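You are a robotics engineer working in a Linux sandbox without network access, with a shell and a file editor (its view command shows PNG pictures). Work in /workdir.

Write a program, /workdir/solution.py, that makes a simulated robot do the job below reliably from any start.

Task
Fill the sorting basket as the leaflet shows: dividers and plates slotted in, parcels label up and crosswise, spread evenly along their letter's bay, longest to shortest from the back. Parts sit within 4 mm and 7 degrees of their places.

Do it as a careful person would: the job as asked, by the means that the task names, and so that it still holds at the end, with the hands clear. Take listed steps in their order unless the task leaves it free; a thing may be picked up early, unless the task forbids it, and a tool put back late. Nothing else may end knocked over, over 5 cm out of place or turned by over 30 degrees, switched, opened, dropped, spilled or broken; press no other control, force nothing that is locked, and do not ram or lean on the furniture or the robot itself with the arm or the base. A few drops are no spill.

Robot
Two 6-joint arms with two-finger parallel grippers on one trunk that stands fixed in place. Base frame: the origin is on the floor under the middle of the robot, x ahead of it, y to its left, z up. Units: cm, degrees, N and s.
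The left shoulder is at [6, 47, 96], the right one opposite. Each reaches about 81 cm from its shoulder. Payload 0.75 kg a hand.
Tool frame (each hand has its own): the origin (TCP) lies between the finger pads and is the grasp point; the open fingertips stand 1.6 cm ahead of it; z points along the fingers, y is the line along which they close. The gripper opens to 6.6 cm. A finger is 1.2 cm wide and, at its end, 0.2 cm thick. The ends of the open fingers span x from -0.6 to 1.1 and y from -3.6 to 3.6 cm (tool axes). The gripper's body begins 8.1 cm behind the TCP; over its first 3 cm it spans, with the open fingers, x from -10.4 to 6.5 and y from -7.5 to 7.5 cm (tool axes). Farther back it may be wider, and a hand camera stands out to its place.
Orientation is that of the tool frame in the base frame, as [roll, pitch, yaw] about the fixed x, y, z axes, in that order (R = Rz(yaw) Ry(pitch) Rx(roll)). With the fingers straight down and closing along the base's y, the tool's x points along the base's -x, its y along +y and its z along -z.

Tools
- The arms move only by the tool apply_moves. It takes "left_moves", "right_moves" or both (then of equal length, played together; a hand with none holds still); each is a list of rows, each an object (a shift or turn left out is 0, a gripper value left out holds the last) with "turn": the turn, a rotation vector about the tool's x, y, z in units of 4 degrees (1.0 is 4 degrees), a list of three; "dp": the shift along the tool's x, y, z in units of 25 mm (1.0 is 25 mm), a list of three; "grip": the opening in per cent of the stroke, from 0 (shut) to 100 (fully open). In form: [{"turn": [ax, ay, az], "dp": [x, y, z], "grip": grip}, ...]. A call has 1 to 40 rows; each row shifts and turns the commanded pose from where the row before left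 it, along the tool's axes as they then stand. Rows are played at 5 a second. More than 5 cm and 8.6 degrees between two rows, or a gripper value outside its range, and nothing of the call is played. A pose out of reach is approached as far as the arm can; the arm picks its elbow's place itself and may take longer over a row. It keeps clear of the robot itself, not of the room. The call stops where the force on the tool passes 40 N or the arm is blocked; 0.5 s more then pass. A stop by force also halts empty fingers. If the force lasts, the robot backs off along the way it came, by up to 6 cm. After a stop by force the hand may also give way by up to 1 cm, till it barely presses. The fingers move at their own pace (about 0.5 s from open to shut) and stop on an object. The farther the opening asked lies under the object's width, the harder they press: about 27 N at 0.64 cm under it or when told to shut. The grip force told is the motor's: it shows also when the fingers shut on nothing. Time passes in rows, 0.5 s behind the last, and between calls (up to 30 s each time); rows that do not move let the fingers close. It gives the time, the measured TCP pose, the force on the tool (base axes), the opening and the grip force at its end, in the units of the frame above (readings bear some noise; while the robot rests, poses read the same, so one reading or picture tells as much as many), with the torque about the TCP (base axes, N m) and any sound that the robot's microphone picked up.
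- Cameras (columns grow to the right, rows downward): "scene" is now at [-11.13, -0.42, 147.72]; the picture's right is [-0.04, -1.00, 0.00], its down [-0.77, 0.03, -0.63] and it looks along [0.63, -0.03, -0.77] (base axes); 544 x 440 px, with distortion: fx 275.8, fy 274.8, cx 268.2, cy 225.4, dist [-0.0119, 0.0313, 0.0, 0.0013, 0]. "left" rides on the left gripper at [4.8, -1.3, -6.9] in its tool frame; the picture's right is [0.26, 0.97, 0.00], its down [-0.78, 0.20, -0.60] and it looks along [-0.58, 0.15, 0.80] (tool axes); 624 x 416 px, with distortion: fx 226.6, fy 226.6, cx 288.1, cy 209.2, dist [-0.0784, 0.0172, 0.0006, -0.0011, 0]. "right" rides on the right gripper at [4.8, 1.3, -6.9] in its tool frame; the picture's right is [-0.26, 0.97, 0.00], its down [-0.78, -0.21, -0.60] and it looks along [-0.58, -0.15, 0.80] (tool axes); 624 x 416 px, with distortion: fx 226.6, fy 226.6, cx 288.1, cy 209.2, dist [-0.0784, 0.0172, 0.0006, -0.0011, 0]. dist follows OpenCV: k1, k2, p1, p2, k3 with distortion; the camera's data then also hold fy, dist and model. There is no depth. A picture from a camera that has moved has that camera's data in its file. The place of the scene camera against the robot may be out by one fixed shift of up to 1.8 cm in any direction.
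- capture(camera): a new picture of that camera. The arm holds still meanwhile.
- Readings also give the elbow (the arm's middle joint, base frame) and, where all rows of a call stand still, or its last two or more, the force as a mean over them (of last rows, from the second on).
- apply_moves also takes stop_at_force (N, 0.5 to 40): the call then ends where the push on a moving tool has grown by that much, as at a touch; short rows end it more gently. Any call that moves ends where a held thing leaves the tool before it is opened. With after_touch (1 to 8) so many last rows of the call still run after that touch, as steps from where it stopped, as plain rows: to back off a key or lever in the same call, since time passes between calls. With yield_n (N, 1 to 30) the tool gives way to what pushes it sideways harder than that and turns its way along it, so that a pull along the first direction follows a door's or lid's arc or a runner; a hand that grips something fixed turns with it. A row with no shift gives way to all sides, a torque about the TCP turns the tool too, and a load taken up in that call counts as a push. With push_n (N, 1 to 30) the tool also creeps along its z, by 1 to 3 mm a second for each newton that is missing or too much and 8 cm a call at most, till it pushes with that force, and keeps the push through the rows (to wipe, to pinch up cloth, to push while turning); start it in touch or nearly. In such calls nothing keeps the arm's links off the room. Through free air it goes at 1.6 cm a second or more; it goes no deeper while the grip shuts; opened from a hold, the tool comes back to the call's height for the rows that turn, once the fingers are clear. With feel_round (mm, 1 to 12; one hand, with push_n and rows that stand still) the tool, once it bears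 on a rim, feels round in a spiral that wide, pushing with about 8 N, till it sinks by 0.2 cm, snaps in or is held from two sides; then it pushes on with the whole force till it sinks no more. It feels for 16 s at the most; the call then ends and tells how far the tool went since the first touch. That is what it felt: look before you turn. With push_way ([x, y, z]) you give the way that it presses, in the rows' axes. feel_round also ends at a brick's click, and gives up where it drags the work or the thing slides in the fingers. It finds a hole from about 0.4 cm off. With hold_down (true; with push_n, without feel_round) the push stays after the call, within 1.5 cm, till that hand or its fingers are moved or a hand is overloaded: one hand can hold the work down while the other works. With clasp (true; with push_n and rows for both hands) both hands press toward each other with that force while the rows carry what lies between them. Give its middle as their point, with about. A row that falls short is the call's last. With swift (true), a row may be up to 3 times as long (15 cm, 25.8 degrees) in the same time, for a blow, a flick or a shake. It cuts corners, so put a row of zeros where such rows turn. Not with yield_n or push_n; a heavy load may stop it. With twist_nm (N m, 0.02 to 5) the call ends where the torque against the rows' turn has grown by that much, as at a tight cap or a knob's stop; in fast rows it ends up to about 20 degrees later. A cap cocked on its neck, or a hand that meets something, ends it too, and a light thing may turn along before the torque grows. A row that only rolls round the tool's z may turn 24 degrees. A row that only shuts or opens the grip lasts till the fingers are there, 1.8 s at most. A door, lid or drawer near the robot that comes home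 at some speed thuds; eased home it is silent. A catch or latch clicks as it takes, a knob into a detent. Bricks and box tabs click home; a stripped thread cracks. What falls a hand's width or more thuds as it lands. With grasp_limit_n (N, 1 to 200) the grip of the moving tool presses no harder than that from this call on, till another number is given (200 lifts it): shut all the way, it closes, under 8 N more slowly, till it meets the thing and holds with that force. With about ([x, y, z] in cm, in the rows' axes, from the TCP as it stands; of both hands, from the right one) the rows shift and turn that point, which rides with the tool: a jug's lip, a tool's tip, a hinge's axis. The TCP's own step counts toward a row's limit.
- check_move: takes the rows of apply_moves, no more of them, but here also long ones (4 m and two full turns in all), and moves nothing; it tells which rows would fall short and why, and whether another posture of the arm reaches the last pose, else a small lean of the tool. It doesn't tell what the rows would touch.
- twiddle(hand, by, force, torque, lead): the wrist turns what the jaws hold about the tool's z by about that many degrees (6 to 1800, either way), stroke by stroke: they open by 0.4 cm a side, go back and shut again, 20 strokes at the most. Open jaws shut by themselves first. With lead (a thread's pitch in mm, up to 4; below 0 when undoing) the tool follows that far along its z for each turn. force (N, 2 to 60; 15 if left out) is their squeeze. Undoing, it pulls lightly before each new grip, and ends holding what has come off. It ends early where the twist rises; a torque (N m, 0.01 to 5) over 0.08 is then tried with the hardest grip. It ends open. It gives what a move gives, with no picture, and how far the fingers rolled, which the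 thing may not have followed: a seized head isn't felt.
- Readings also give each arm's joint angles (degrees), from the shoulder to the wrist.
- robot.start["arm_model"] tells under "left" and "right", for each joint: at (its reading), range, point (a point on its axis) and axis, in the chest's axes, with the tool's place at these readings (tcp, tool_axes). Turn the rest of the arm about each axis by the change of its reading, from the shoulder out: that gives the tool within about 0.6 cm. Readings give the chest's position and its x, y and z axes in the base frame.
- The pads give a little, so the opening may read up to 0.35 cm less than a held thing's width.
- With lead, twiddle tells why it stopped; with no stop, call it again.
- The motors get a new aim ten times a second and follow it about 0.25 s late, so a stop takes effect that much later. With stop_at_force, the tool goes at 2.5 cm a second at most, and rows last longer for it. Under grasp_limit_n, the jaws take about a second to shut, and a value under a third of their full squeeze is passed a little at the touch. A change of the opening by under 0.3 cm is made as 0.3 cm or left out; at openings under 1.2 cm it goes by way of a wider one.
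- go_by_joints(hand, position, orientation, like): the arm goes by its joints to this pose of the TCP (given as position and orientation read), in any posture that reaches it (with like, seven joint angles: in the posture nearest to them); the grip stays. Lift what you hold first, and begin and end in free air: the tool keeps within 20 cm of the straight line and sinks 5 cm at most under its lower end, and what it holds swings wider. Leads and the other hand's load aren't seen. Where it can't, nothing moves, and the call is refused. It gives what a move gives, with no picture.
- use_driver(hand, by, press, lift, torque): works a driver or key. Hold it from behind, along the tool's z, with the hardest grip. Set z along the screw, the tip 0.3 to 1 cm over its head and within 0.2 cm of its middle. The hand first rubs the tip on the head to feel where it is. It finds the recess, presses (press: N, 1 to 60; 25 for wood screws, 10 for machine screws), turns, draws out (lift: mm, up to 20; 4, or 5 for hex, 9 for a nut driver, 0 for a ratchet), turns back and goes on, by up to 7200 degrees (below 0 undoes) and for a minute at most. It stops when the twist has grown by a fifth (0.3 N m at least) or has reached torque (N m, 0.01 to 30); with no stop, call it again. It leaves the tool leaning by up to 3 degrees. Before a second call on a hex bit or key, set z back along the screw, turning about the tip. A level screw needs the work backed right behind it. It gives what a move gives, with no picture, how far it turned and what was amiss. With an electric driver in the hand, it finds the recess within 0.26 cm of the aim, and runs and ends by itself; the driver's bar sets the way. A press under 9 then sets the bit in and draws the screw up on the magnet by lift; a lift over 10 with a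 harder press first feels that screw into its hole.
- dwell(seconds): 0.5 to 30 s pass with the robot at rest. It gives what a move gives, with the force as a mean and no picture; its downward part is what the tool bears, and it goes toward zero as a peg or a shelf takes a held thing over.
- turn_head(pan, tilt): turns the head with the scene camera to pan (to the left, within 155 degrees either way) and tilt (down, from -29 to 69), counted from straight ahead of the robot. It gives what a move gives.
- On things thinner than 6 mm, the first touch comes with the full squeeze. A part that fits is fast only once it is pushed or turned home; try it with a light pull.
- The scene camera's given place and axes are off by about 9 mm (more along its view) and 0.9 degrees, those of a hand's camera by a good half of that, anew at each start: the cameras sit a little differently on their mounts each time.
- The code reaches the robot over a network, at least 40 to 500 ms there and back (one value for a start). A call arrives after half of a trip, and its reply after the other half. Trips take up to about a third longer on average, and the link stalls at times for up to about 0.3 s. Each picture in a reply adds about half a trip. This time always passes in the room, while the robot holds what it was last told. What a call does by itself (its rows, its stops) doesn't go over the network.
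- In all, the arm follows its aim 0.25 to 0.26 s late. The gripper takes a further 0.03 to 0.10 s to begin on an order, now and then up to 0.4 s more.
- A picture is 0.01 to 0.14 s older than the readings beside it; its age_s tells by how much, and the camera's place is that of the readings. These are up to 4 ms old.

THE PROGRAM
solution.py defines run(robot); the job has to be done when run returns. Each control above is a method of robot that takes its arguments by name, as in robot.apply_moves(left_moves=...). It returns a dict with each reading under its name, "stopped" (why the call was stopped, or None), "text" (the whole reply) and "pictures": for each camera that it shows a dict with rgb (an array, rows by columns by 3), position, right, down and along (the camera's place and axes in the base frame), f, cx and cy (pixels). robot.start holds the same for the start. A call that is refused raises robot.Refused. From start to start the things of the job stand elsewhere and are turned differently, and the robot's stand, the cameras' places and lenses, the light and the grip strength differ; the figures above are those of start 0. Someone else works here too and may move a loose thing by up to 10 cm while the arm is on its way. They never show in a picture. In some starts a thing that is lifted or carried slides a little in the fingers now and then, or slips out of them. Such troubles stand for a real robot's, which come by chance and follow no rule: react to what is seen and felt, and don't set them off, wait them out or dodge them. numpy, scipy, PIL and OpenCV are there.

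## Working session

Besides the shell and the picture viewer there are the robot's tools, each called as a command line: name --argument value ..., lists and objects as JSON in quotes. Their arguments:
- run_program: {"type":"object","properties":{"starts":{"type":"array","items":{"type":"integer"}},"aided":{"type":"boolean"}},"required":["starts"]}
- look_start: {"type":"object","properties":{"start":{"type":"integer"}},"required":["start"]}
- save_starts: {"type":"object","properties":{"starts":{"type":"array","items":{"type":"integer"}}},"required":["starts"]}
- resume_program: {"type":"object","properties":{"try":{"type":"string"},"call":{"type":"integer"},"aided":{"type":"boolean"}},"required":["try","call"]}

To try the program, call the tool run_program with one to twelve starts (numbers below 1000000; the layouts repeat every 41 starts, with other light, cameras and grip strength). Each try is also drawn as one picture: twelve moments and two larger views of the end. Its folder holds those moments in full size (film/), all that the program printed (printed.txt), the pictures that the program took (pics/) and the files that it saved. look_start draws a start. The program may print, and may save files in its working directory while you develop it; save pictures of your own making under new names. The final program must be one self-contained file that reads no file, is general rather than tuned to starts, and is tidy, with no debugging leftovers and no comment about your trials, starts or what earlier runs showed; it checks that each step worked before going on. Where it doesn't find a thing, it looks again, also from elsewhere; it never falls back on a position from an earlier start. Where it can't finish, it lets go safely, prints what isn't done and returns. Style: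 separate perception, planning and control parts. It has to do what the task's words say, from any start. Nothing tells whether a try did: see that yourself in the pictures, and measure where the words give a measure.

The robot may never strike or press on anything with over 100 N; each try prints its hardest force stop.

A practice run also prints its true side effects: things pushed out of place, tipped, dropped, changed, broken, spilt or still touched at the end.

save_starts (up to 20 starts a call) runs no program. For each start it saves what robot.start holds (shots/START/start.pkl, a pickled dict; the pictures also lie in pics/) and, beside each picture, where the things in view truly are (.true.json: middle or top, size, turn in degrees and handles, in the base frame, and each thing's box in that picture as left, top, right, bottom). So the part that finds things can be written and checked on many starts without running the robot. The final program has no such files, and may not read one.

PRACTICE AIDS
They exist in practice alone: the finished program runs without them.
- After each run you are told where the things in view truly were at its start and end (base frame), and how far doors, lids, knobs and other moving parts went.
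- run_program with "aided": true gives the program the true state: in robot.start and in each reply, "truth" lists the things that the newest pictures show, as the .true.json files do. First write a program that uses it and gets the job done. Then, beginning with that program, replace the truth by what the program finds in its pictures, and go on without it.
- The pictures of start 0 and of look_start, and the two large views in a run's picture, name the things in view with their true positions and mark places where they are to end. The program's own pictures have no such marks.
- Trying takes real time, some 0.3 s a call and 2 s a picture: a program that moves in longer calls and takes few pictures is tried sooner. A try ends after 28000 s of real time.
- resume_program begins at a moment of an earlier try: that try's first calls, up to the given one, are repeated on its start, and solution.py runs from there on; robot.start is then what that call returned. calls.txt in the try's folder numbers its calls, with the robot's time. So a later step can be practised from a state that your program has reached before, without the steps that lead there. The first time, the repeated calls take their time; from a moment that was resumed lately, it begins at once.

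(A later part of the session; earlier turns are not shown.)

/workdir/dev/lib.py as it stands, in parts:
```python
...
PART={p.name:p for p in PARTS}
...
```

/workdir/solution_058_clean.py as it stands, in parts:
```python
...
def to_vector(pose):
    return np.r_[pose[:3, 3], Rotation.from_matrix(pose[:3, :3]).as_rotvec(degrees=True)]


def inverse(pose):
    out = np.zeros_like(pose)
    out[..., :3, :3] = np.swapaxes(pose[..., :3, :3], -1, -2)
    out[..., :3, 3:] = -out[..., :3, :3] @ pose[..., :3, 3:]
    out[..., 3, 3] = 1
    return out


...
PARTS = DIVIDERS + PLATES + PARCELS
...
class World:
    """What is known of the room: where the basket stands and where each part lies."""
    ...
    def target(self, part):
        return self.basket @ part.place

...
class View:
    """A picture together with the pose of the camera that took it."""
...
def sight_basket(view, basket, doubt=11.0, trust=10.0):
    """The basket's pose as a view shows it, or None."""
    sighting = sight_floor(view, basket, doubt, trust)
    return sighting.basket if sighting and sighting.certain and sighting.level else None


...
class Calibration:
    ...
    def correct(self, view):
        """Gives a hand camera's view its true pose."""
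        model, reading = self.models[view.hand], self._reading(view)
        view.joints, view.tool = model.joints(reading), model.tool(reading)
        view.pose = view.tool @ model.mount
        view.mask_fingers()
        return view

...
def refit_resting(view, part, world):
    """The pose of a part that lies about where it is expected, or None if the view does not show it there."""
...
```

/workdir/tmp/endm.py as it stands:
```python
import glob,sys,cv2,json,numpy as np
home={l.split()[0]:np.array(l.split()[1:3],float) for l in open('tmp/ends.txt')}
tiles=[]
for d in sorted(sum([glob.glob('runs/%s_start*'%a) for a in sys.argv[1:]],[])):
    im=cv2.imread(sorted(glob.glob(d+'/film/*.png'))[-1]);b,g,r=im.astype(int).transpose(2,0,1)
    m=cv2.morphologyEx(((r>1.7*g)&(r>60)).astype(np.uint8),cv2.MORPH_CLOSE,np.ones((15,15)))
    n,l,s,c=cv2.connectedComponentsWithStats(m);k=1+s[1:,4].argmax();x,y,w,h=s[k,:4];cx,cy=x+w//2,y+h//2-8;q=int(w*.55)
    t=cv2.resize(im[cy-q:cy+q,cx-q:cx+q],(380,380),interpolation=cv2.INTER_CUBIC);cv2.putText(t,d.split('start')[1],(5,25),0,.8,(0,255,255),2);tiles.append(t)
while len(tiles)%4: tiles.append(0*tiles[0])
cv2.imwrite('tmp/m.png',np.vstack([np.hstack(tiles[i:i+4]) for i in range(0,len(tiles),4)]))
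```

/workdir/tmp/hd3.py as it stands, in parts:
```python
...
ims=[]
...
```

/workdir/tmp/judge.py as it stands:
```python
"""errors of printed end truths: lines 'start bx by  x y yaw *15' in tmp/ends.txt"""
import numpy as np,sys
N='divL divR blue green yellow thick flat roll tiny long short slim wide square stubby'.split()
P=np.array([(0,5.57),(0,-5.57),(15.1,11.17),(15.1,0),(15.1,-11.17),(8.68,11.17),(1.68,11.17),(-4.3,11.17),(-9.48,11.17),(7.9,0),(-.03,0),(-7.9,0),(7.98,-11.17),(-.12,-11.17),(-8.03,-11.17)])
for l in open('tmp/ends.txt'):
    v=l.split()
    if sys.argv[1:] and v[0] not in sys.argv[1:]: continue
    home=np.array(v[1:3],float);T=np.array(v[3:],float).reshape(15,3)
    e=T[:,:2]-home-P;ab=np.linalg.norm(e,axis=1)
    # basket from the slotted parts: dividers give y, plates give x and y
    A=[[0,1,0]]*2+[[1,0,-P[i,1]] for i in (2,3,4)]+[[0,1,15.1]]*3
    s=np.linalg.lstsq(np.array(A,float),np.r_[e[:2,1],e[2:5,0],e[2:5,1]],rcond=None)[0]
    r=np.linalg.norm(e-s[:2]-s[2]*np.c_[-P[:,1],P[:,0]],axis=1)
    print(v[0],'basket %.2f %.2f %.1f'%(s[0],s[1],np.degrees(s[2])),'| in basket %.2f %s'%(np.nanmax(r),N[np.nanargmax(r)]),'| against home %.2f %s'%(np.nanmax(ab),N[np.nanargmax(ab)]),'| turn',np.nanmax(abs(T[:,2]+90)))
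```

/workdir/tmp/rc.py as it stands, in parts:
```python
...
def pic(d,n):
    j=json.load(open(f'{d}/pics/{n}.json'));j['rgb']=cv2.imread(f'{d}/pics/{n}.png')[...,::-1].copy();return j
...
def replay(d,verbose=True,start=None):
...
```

run_program --starts '[136,137,138,139,150]'

```text
start 136: the program ran to its end; ended at 1292 s after 670 calls; force stops 0; side effects: none; picture: runs/059_start136/film.png
truly, at the start (base frame, cm): basket divider middle [45.0, -30.0, 79.7], turned -90.0 degrees; basket divider middle [45.0, -35.2, 79.7], turned -90.0 degrees; blue letter plate middle [50.0, -21.5, 78.5], turned -90.0 degrees; green letter plate middle [59.0, -21.5, 78.5], turned -90.0 degrees; yellow letter plate middle [54.5, -21.5, 78.5], turned -90.0 degrees; thick parcel middle [47.5, 47.7, 77.8], turned -98.0 degrees; flat parcel middle [40.5, -22.0, 76.7], turned -98.0 degrees; roll parcel middle [31.5, 32.5, 77.0], turned -78.0 degrees; tiny parcel middle [57.0, 36.1, 76.7], turned 2.0 degrees; long parcel middle [31.5, 43.5, 77.3], turned -95.0 degrees; short parcel middle [49.2, 32.8, 77.1], turned -86.0 degrees; slim parcel middle [38.7, 43.2, 76.8], turned 89.0 degrees; wide parcel middle [31.5, -22.0, 77.1], turned -83.0 degrees; square parcel middle [40.3, 33.5, 77.4], turned -94.0 degrees; stubby parcel middle [58.6, 45.2, 77.2], turned -145.0 degrees; sorting basket middle [46.2, 6.0, 82.2], turned -90.0 degrees
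truly, at the end (base frame, cm): basket divider middle [46.0, 11.6, 80.1], turned -90.0 degrees; basket divider middle [46.2, 0.4, 80.1], turned -90.0 degrees; blue letter plate middle [61.2, 17.1, 89.8], turned -90.0 degrees; green letter plate middle [61.2, 6.0, 89.9], turned -90.0 degrees; yellow letter plate middle [61.2, -5.2, 89.8], turned -90.0 degrees; thick parcel middle [54.8, 17.2, 78.2], turned -89.0 degrees; flat parcel middle [47.7, 17.2, 77.1], turned -89.0 degrees; roll parcel middle [41.8, 16.9, 77.4], turned -90.0 degrees; tiny parcel middle [36.4, 17.1, 77.1], turned -90.0 degrees; long parcel middle [53.9, 5.8, 77.7], turned -90.0 degrees; short parcel middle [46.0, 5.9, 77.5], turned -90.0 degrees; slim parcel middle [38.2, 5.9, 77.2], turned -89.0 degrees; wide parcel middle [54.2, -5.1, 77.5], turned -89.0 degrees; square parcel middle [46.1, -5.2, 77.8], turned -89.0 degrees; stubby parcel middle [38.3, -5.2, 77.6], turned -89.0 degrees
truly, parts that move: right drawer of the table slides from 0 (shut) to 310 (open) mm: 0 at the start, 0 to 0 on the way, 0 at the end; left drawer of the table slides from 0 (shut) to 310 (open) mm: 0 at the start, 0 to 0 on the way, 0 at the end
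trouble: a move was stopped: stopped in row 8 (left hand): the held thing left the tool; the commanded pose is now the measured one
The basket is filled as the leaflet shows.

start 137: the program ran to its end; ended at 1631 s after 874 calls; force stops 0; side effects: none; picture: runs/059_start137/film.png
truly, at the start (base frame, cm): basket divider middle [50.0, -35.0, 79.7], turned -90.0 degrees; basket divider middle [50.0, -40.2, 79.7], turned -90.0 degrees; blue letter plate middle [55.0, -26.5, 78.5], turned -90.0 degrees; green letter plate middle [64.0, -26.5, 78.5], turned -90.0 degrees; yellow letter plate middle [59.5, -26.5, 78.5], turned -90.0 degrees; thick parcel middle [54.0, 38.5, 77.8], turned -84.0 degrees; flat parcel middle [45.5, -27.0, 76.7], turned -98.0 degrees; roll parcel middle [36.5, 27.5, 77.0], turned -78.0 degrees; tiny parcel middle [63.0, 27.0, 76.7], turned -100.0 degrees; long parcel middle [36.5, 38.5, 77.3], turned -95.0 degrees; short parcel middle [54.2, 27.8, 77.1], turned -86.0 degrees; slim parcel middle [45.2, 39.5, 76.8], turned -104.0 degrees; wide parcel middle [36.5, -27.0, 77.1], turned -83.0 degrees; square parcel middle [45.3, 28.5, 77.4], turned -94.0 degrees; stubby parcel middle [65.6, 35.5, 77.2], turned 95.0 degrees; sorting basket middle [51.2, 1.0, 82.2], turned -90.0 degrees
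truly, at the end (base frame, cm): basket divider middle [51.1, 6.6, 80.1], turned -90.0 degrees; basket divider middle [51.2, -4.6, 80.1], turned -90.0 degrees; blue letter plate middle [66.2, 12.3, 89.8], turned -90.0 degrees; green letter plate middle [66.3, 1.1, 89.8], turned -90.0 degrees; yellow letter plate middle [66.3, -10.1, 89.8], turned -90.0 degrees; thick parcel middle [59.8, 12.2, 78.2], turned -89.0 degrees; flat parcel middle [52.9, 12.2, 77.1], turned -89.0 degrees; roll parcel middle [46.8, 12.2, 77.4], turned -90.0 degrees; tiny parcel middle [41.7, 12.0, 77.1], turned -90.0 degrees; long parcel middle [58.9, 1.1, 77.7], turned -90.0 degrees; short parcel middle [51.1, 1.0, 77.5], turned -90.0 degrees; slim parcel middle [43.5, 1.0, 77.2], turned -90.0 degrees; wide parcel middle [59.3, -10.2, 77.5], turned -90.0 degrees; square parcel middle [51.1, -10.2, 77.8], turned -89.0 degrees; stubby parcel middle [43.1, -10.2, 77.6], turned -89.0 degrees
truly, parts that move: right drawer of the table slides from 0 (shut) to 310 (open) mm: 0 at the start, 0 to 0 on the way, 0 at the end; left drawer of the table slides from 0 (shut) to 310 (open) mm: 0 at the start, 0 to 0 on the way, 0 at the end
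The basket is filled as the leaflet shows.

start 138: the program ran to its end; ended at 1667 s after 756 calls; force stops 0; side effects: none; picture: runs/059_start138/film.png
truly, at the start (base frame, cm): basket divider middle [50.0, -50.0, 79.7], turned -90.0 degrees; basket divider middle [50.0, -55.2, 79.7], turned -90.0 degrees; blue letter plate middle [55.0, -41.5, 78.5], turned -90.0 degrees; green letter plate middle [64.0, -41.5, 78.5], turned -90.0 degrees; yellow letter plate middle [59.5, -41.5, 78.5], turned -90.0 degrees; thick parcel middle [54.0, 23.5, 77.8], turned -84.0 degrees; flat parcel middle [45.5, -42.0, 76.7], turned -98.0 degrees; roll parcel middle [36.5, 12.5, 77.0], turned -78.0 degrees; tiny parcel middle [63.0, 12.0, 76.7], turned -100.0 degrees; long parcel middle [36.5, 23.5, 77.3], turned -95.0 degrees; short parcel middle [54.2, 12.8, 77.1], turned -86.0 degrees; slim parcel middle [44.7, 21.5, 76.8], turned -81.0 degrees; wide parcel middle [36.5, -42.0, 77.1], turned -83.0 degrees; square parcel middle [45.3, 13.5, 77.4], turned -94.0 degrees; stubby parcel middle [63.2, 24.0, 77.2], turned -75.0 degrees
truly, at the end (base frame, cm): basket divider middle [51.1, -8.3, 80.1], turned -90.0 degrees; basket divider middle [51.3, -19.5, 80.1], turned -90.0 degrees; blue letter plate middle [66.2, -2.8, 89.8], turned -90.0 degrees; green letter plate middle [66.2, -14.0, 89.8], turned -90.0 degrees; yellow letter plate middle [66.3, -25.2, 89.9], turned -90.0 degrees; thick parcel middle [59.8, -2.5, 78.2], turned -88.0 degrees; flat parcel middle [52.8, -2.8, 77.1], turned -90.0 degrees; roll parcel middle [46.9, -2.8, 77.4], turned -90.0 degrees; tiny parcel middle [41.4, -2.8, 77.1], turned -90.0 degrees; long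 parcel middle [59.1, -14.0, 77.7], turned -90.0 degrees; short parcel middle [51.2, -13.7, 77.5], turned -90.0 degrees; slim parcel middle [43.3, -13.9, 77.2], turned -90.0 degrees; wide parcel middle [59.1, -25.0, 77.5], turned -90.0 degrees; square parcel middle [51.1, -25.1, 77.8], turned -90.0 degrees; stubby parcel middle [43.0, -25.1, 77.6], turned -90.0 degrees
truly, parts that move: right drawer of the table slides from 0 (shut) to 310 (open) mm: 0 at the start, 0 to 0 on the way, 0 at the end; left drawer of the table slides from 0 (shut) to 310 (open) mm: 0 at the start, 0 to 0 on the way, 0 at the end
The basket is filled as the leaflet shows.

start 139: the program ran to its end; ended at 1667 s after 885 calls; force stops 0; side effects: none; picture: runs/059_start139/film.png
truly, at the start (base frame, cm): basket divider middle [55.0, -45.0, 79.7], turned -90.0 degrees; basket divider middle [55.0, -50.2, 79.7], turned -90.0 degrees; blue letter plate middle [60.0, -36.5, 78.5], turned -90.0 degrees; green letter plate middle [69.0, -36.5, 78.5], turned -90.0 degrees; yellow letter plate middle [64.5, -36.5, 78.5], turned -90.0 degrees; thick parcel middle [59.0, 28.5, 77.8], turned -84.0 degrees; flat parcel middle [50.5, -37.0, 76.7], turned -98.0 degrees; roll parcel middle [41.5, 17.5, 77.0], turned -78.0 degrees; tiny parcel middle [68.0, 17.0, 76.7], turned -100.0 degrees; long parcel middle [41.5, 28.5, 77.3], turned -95.0 degrees; short parcel middle [59.2, 17.8, 77.1], turned -86.0 degrees; slim parcel middle [51.6, 29.2, 76.8], turned 166.0 degrees; wide parcel middle [37.7, -38.7, 77.1], turned -87.0 degrees; square parcel middle [50.3, 18.5, 77.4], turned -94.0 degrees; stubby parcel middle [69.5, 25.6, 77.2], turned 43.0 degrees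; right drawer of the table middle [54.8, -39.0, 65.5], slid to 0.0 (shut 0.0, open 31.0)
truly, at the end (base frame, cm): basket divider middle [56.3, -3.4, 80.1], turned -90.0 degrees; basket divider middle [56.3, -14.6, 80.1], turned -90.0 degrees; blue letter plate middle [71.2, 2.1, 89.8], turned -90.0 degrees; green letter plate middle [71.2, -9.1, 89.8], turned -90.0 degrees; yellow letter plate middle [71.2, -20.3, 89.8], turned -90.0 degrees; thick parcel middle [64.9, 2.0, 78.2], turned -90.0 degrees; flat parcel middle [57.9, 1.9, 77.1], turned -89.0 degrees; roll parcel middle [51.8, 2.3, 77.4], turned -90.0 degrees; tiny parcel middle [46.6, 2.3, 77.1], turned -91.0 degrees; long parcel middle [63.9, -9.1, 77.7], turned -90.0 degrees; short parcel middle [56.3, -9.0, 77.5], turned -90.0 degrees; slim parcel middle [48.2, -9.2, 77.2], turned -90.0 degrees; wide parcel middle [64.1, -20.1, 77.5], turned -89.0 degrees; square parcel middle [56.0, -20.3, 77.8], turned -90.0 degrees; stubby parcel middle [48.0, -20.2, 77.6], turned -89.0 degrees
truly, parts that move: right drawer of the table slides from 0 (shut) to 310 (open) mm: 0 at the start, 0 to 0 on the way, 0 at the end; left drawer of the table slides from 0 (shut) to 310 (open) mm: 0 at the start, 0 to 0 on the way, 0 at the end
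The basket is filled as the leaflet shows.

start 150: the program ran to its end; ended at 1607 s after 704 calls; force stops 0; side effects: none; picture: runs/059_start150/film.png
truly, at the start (base frame, cm): basket divider middle [40.0, -50.0, 79.7], turned -90.0 degrees; basket divider middle [40.0, -55.2, 79.7], turned -90.0 degrees; blue letter plate middle [45.0, -41.5, 78.5], turned -90.0 degrees; green letter plate middle [54.0, -41.5, 78.5], turned -90.0 degrees; yellow letter plate middle [49.5, -41.5, 78.5], turned -90.0 degrees; thick parcel middle [43.5, 24.4, 77.8], turned 50.0 degrees; flat parcel middle [35.5, -42.0, 76.7], turned -98.0 degrees; roll parcel middle [26.5, 12.5, 77.0], turned -78.0 degrees; tiny parcel middle [53.0, 12.0, 76.7], turned -100.0 degrees; long parcel middle [26.5, 23.5, 77.3], turned -95.0 degrees; short parcel middle [46.7, 12.8, 77.1], turned -73.0 degrees; slim parcel middle [34.4, 21.9, 76.8], turned -7.0 degrees; wide parcel middle [26.5, -42.0, 77.1], turned -83.0 degrees; square parcel middle [35.3, 13.5, 77.4], turned -94.0 degrees; stubby parcel middle [53.2, 24.0, 77.2], turned -75.0 degrees; sorting basket middle [41.2, -14.0, 82.2], turned -90.0 degrees
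truly, at the end (base frame, cm): basket divider middle [41.3, -8.5, 80.1], turned -90.0 degrees; basket divider middle [41.3, -19.7, 80.1], turned -90.0 degrees; blue letter plate middle [56.2, -2.9, 89.8], turned -90.0 degrees; green letter plate middle [56.3, -14.1, 89.8], turned -90.0 degrees; yellow letter plate middle [56.3, -25.3, 89.8], turned -90.0 degrees; thick parcel middle [49.9, -3.0, 78.2], turned -89.0 degrees; flat parcel middle [42.8, -3.0, 77.1], turned -90.0 degrees; roll parcel middle [36.8, -2.9, 77.4], turned -90.0 degrees; tiny parcel middle [31.6, -2.9, 77.1], turned -91.0 degrees; long parcel middle [49.1, -14.3, 77.7], turned -89.0 degrees; short parcel middle [40.9, -14.1, 77.5], turned -90.0 degrees; slim parcel middle [33.3, -14.2, 77.2], turned -91.0 degrees; wide parcel middle [49.1, -25.4, 77.5], turned -90.0 degrees; square parcel middle [41.1, -25.4, 77.8], turned -89.0 degrees; stubby parcel middle [33.0, -25.3, 77.6], turned -92.0 degrees; sorting basket middle [41.2, -14.2, 82.2], turned -90.0 degrees
trouble: a move was stopped: stopped in row 8 (left hand): the held thing left the tool; the commanded pose is now the measured one
The basket is filled as the leaflet shows.
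```

View /workdir/tmp/m.png

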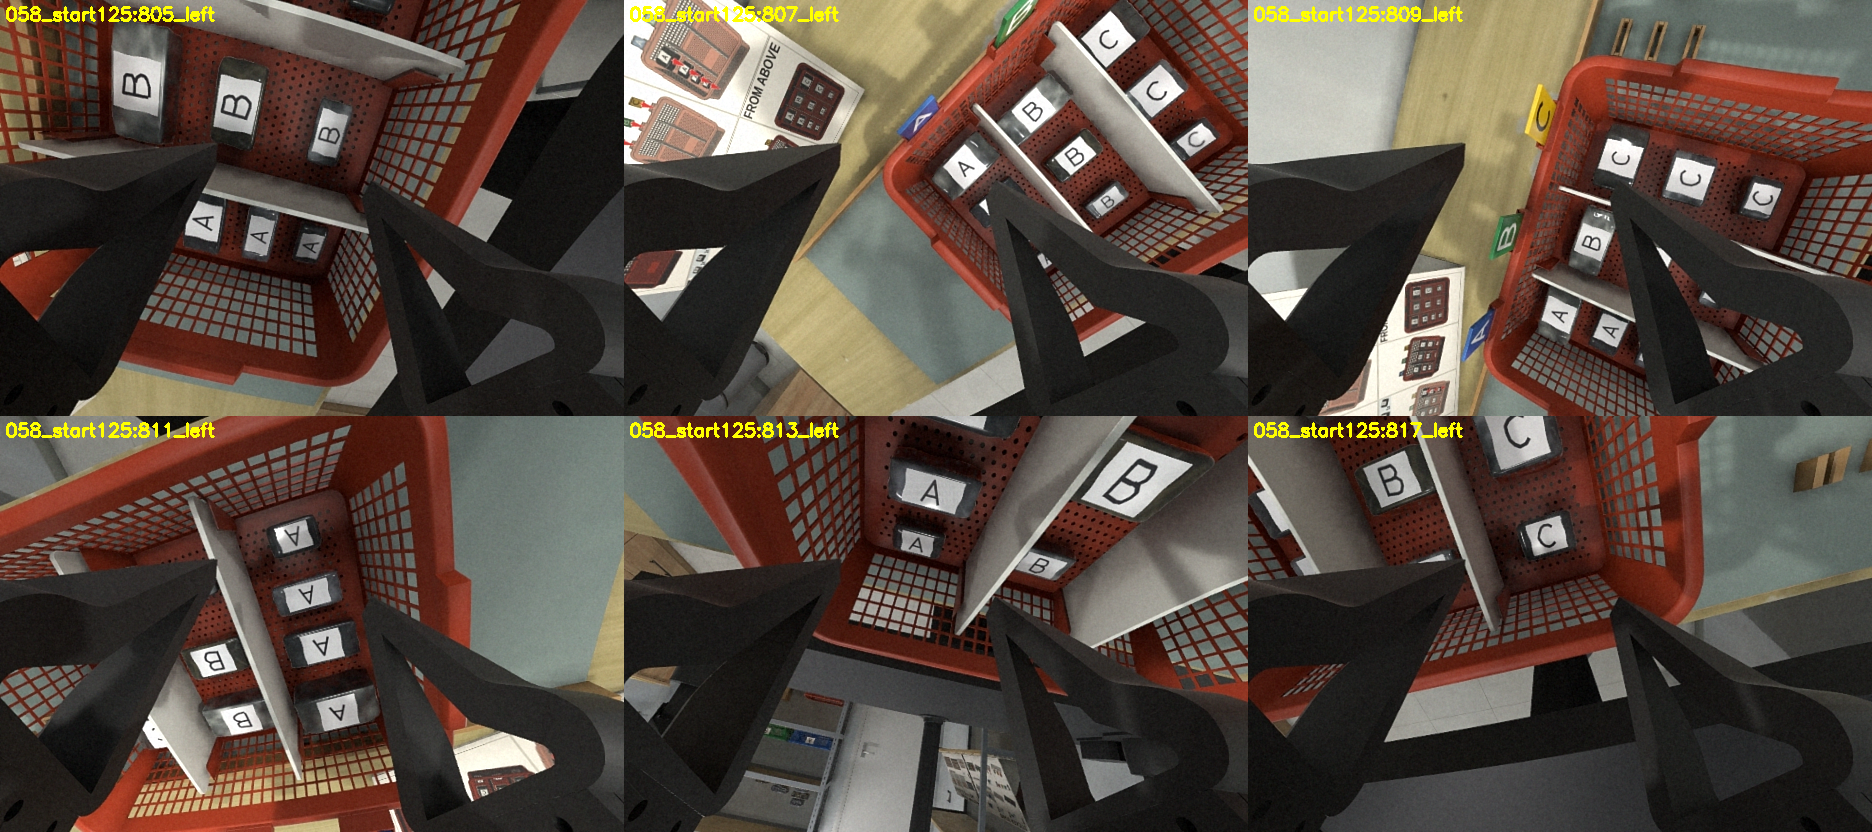

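```bash
cd /workdir && cat >> tmp/ends.txt <<'E'
136 46.2 6 46.0 11.6 -90 46.2 0.4 -90 61.2 17.1 -90 61.2 6.0 -90 61.2 -5.2 -90 54.8 17.2 -89 47.7 17.2 -89 41.8 16.9 -90 36.4 17.1 -90 53.9 5.8 -90 46.0 5.9 -90 38.2 5.9 -89 54.2 -5.1 -89 46.1 -5.2 -89 38.3 -5.2 -89
137 51.2 1 51.1 6.6 -90 51.2 -4.6 -90 66.2 12.3 -90 66.3 1.1 -90 66.3 -10.1 -90 59.8 12.2 -89 52.9 12.2 -89 46.8 12.2 -90 41.7 12.0 -90 58.9 1.1 -90 51.1 1.0 -90 43.5 1.0 -90 59.3 -10.2 -90 51.1 -10.2 -89 43.1 -10.2 -89
138 51.2 -14 51.1 -8.3 -90 51.3 -19.5 -90 66.2 -2.8 -90 66.2 -14.0 -90 66.3 -25.2 -90 59.8 -2.5 -88 52.8 -2.8 -90 46.9 -2.8 -90 41.4 -2.8 -90 59.1 -14.0 -90 51.2 -13.7 -90 43.3 -13.9 -90 59.1 -25.0 -90 51.1 -25.1 -90 43.0 -25.1 -90
139 56.2 -9 56.3 -3.4 -90 56.3 -14.6 -90 71.2 2.1 -90 71.2 -9.1 -90 71.2 -20.3 -90 64.9 2.0 -90 57.9 1.9 -89 51.8 2.3 -90 46.6 2.3 -91 63.9 -9.1 -90 56.3 -9.0 -90 48.2 -9.2 -90 64.1 -20.1 -89 56.0 -20.3 -90 48.0 -20.2 -89
150 41.2 -14 41.3 -8.5 -90 41.3 -19.7 -90 56.2 -2.9 -90 56.3 -14.1 -90 56.3 -25.3 -90 49.9 -3.0 -89 42.8 -3.0 -90 36.8 -2.9 -90 31.6 -2.9 -91 49.1 -14.3 -89 40.9 -14.1 -90 33.3 -14.2 -91 49.1 -25.4 -90 41.1 -25.4 -89 33.0 -25.3 -92
E
python3 tmp/judge.py
cat > tmp/t125.py <<'E'
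from rc import *
d='runs/058_start125';C,B,ok=replay(d,False);p=PART['tiny parcel']
for n in ('801_left','805_left','807_left','809_left','811_left','813_left','815_left','817_left'):
    v=C.correct(View(pic(d,n),'left',6.59));b=sight_basket(v,B,trust=0.0)
    if b is None: continue
    w=World(B);w.basket=b;w.poses={q:w.target(q) for q in PARTS}
    out=[(q,refit_resting(v,PART[q+' parcel'],w)) for q in ('tiny','roll','slim')]
    print(n,[(q,to_vector(inverse(w.target(PART[q+' parcel']))@r)[[0,1,5]]) for q,r in out if r is not None])
E
PYTHONPATH=dev:tmp:$PYTHONPATH python3 tmp/t125.py
```

```text
202 basket -0.00 -0.10 0.5 | in basket 0.33 square | against home 0.42 square | turn 2.0
125 basket -0.03 0.17 -0.5 | in basket 0.24 slim | against home 0.45 slim | turn 2.0
129 basket -0.00 -0.09 -0.3 | in basket 0.21 long | against home 0.28 long | turn 2.0
131 basket 0.10 -0.02 0.4 | in basket 0.18 square | against home 0.35 square | turn 1.0
174 basket -0.07 -0.11 -0.3 | in basket 0.24 stubby | against home 0.37 stubby | turn 2.0
134 basket -0.03 -0.01 -0.3 | in basket 0.19 roll | against home 0.18 stubby | turn 2.0
136 basket -0.10 -0.01 -0.1 | in basket 0.27 roll | against home 0.33 tiny | turn 1.0
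137 basket -0.03 0.01 0.3 | in basket 0.24 slim | against home 0.22 long | turn 1.0
138 basket -0.07 0.05 -0.1 | in basket 0.29 thick | against home 0.34 thick | turn 2.0
139 basket -0.10 -0.03 -0.2 | in basket 0.25 flat | against home 0.27 flat | turn 1.0
150 basket -0.03 -0.12 0.1 | in basket 0.24 short | against home 0.30 long | turn 2.0
801_left [('tiny', array([-0.04, -0.07,  1.  ])), ('roll', array([0.09, 0.04, 0.01])), ('slim', array([-0.17, -0.18,  1.16]))]
805_left [('tiny', array([-0.05, -0.07,  1.11])), ('roll', array([ 0.08,  0.03, -0.09])), ('slim', array([-0.17, -0.18,  1.21]))]
807_left [('slim', array([-0.16, -0.17,  0.79]))]
809_left []
815_left [('tiny', array([-0.04, -0.1 ,  0.06])), ('roll', array([ 0.07, -0.  ,  0.47])), ('slim', array([-0.18, -0.2 ,  1.82]))]
817_left []
```

```bash
cd /workdir && cmp solution.py solution_058_clean.py && echo "solution.py is the tried version" && grep -n "^import\|^from" solution.py && grep -n "print(" solution.py && python3 tmp/endm.py 059 && python3 - <<'E'
import cv2,glob,numpy as np
top=cv2.imread('tmp/m.png');ims=[]
for d in sorted(glob.glob('runs/05[89]_start*')):
    N=sorted(glob.glob(d+'/pics/*.png'),key=lambda f:int(f.split('/')[-1].split('_')[0]))
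    k=max(i for i,f in enumerate(N) if 'scene' in f)
    im=cv2.resize(cv2.imread(N[k+1]),(380,253),interpolation=cv2.INTER_AREA);cv2.putText(im,d[14:],(5,20),0,.7,(0,255,255),2);ims.append(im)
ims+=[0*ims[0]]*(-len(ims)%4)
cv2.imwrite('tmp/m.png',np.vstack([top]+[np.hstack(ims[i:i+4]) for i in range(0,len(ims),4)]))
E
```

```text
solution.py is the tried version
6:import collections
7:import contextlib
8:import copy
9:import functools
10:import itertools
11:from dataclasses import dataclass, field, replace
13:import cv2
14:import numpy as np
15:from scipy import ndimage
16:from scipy.optimize import least_squares
17:from scipy.spatial import cKDTree
18:from scipy.spatial.transform import Rotation
2940:            print(f"trouble: {mishap}")
3031:            print(reason)
3076:        print(f"Not in place: {undone}." if undone else "The basket is filled as the leaflet shows.")
```

View /workdir/tmp/m.png

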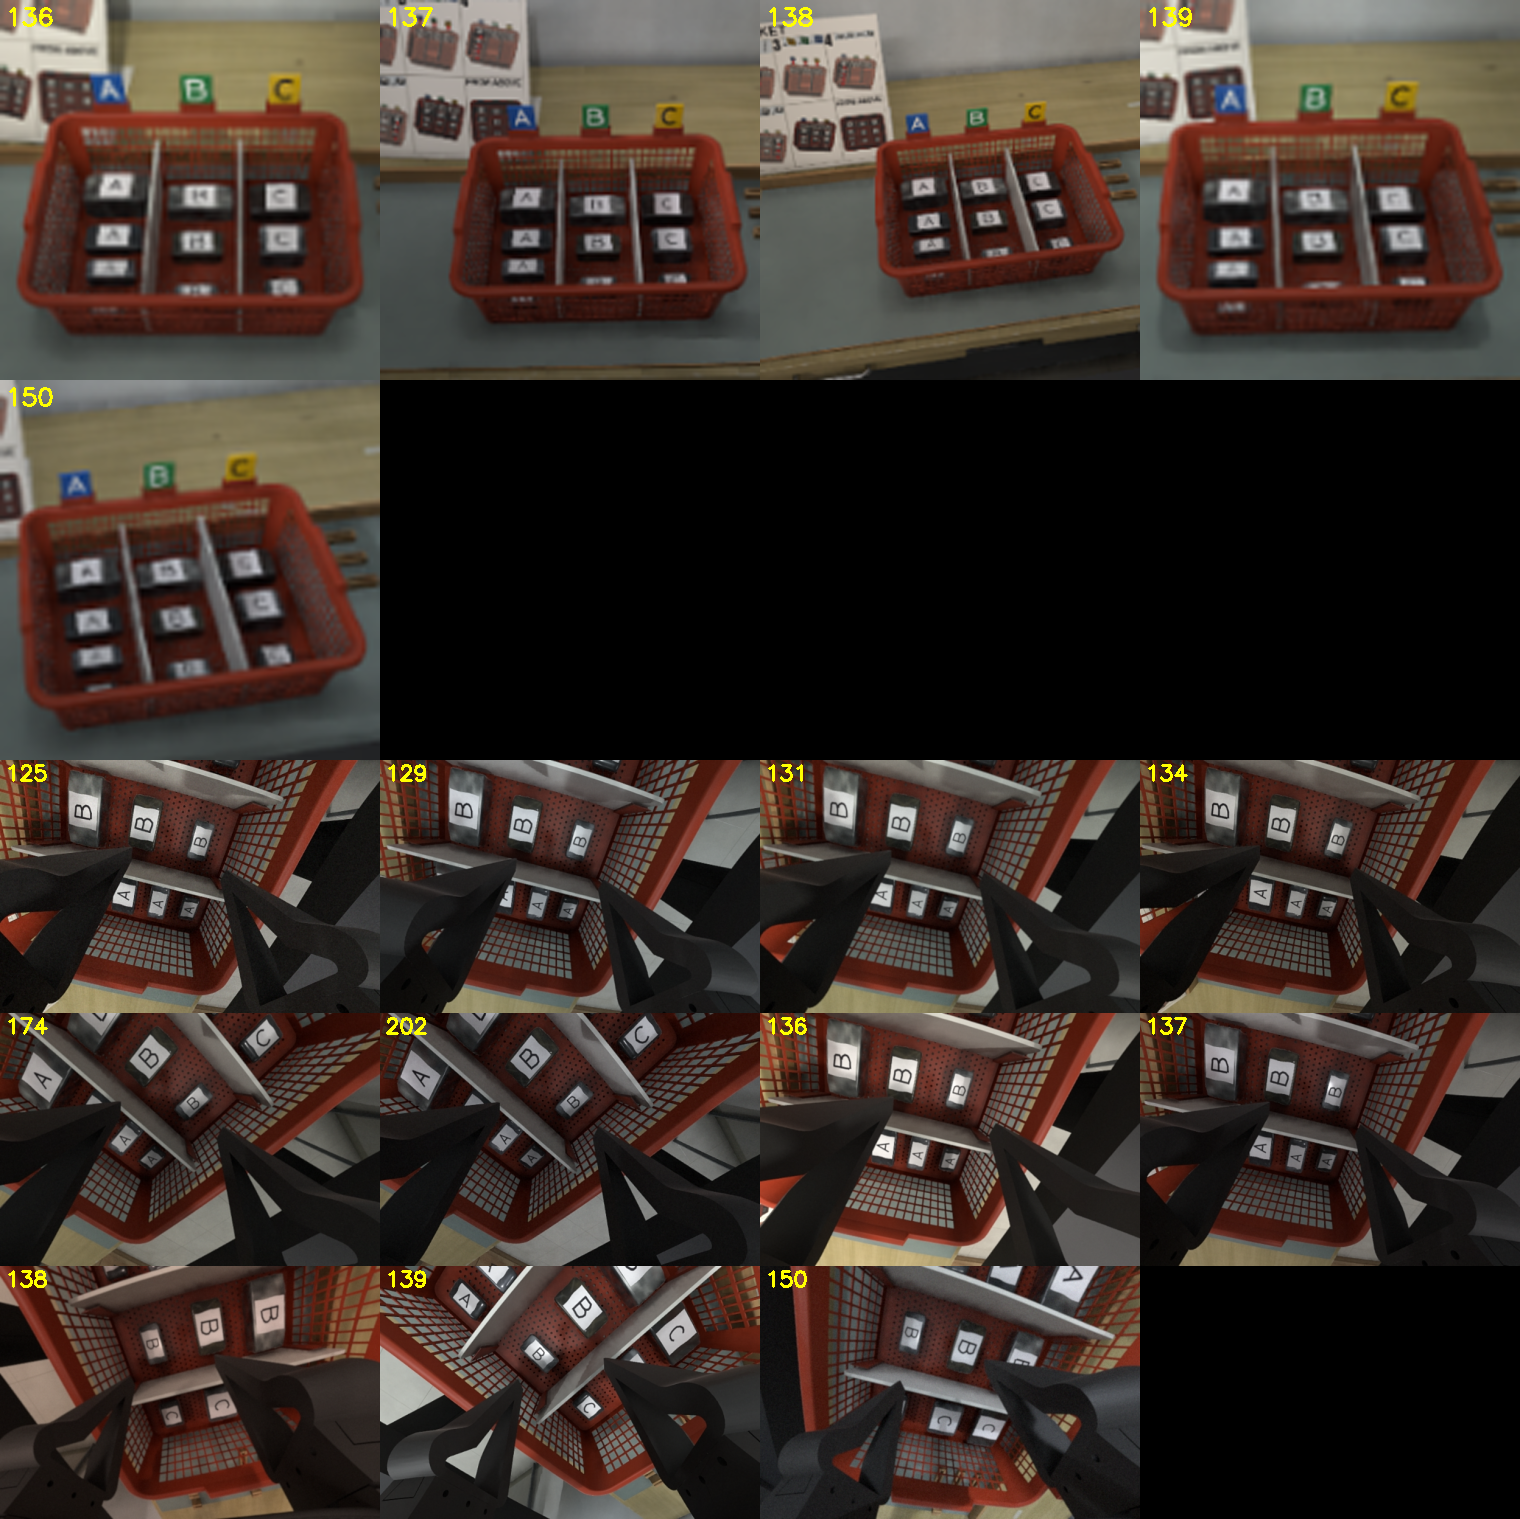

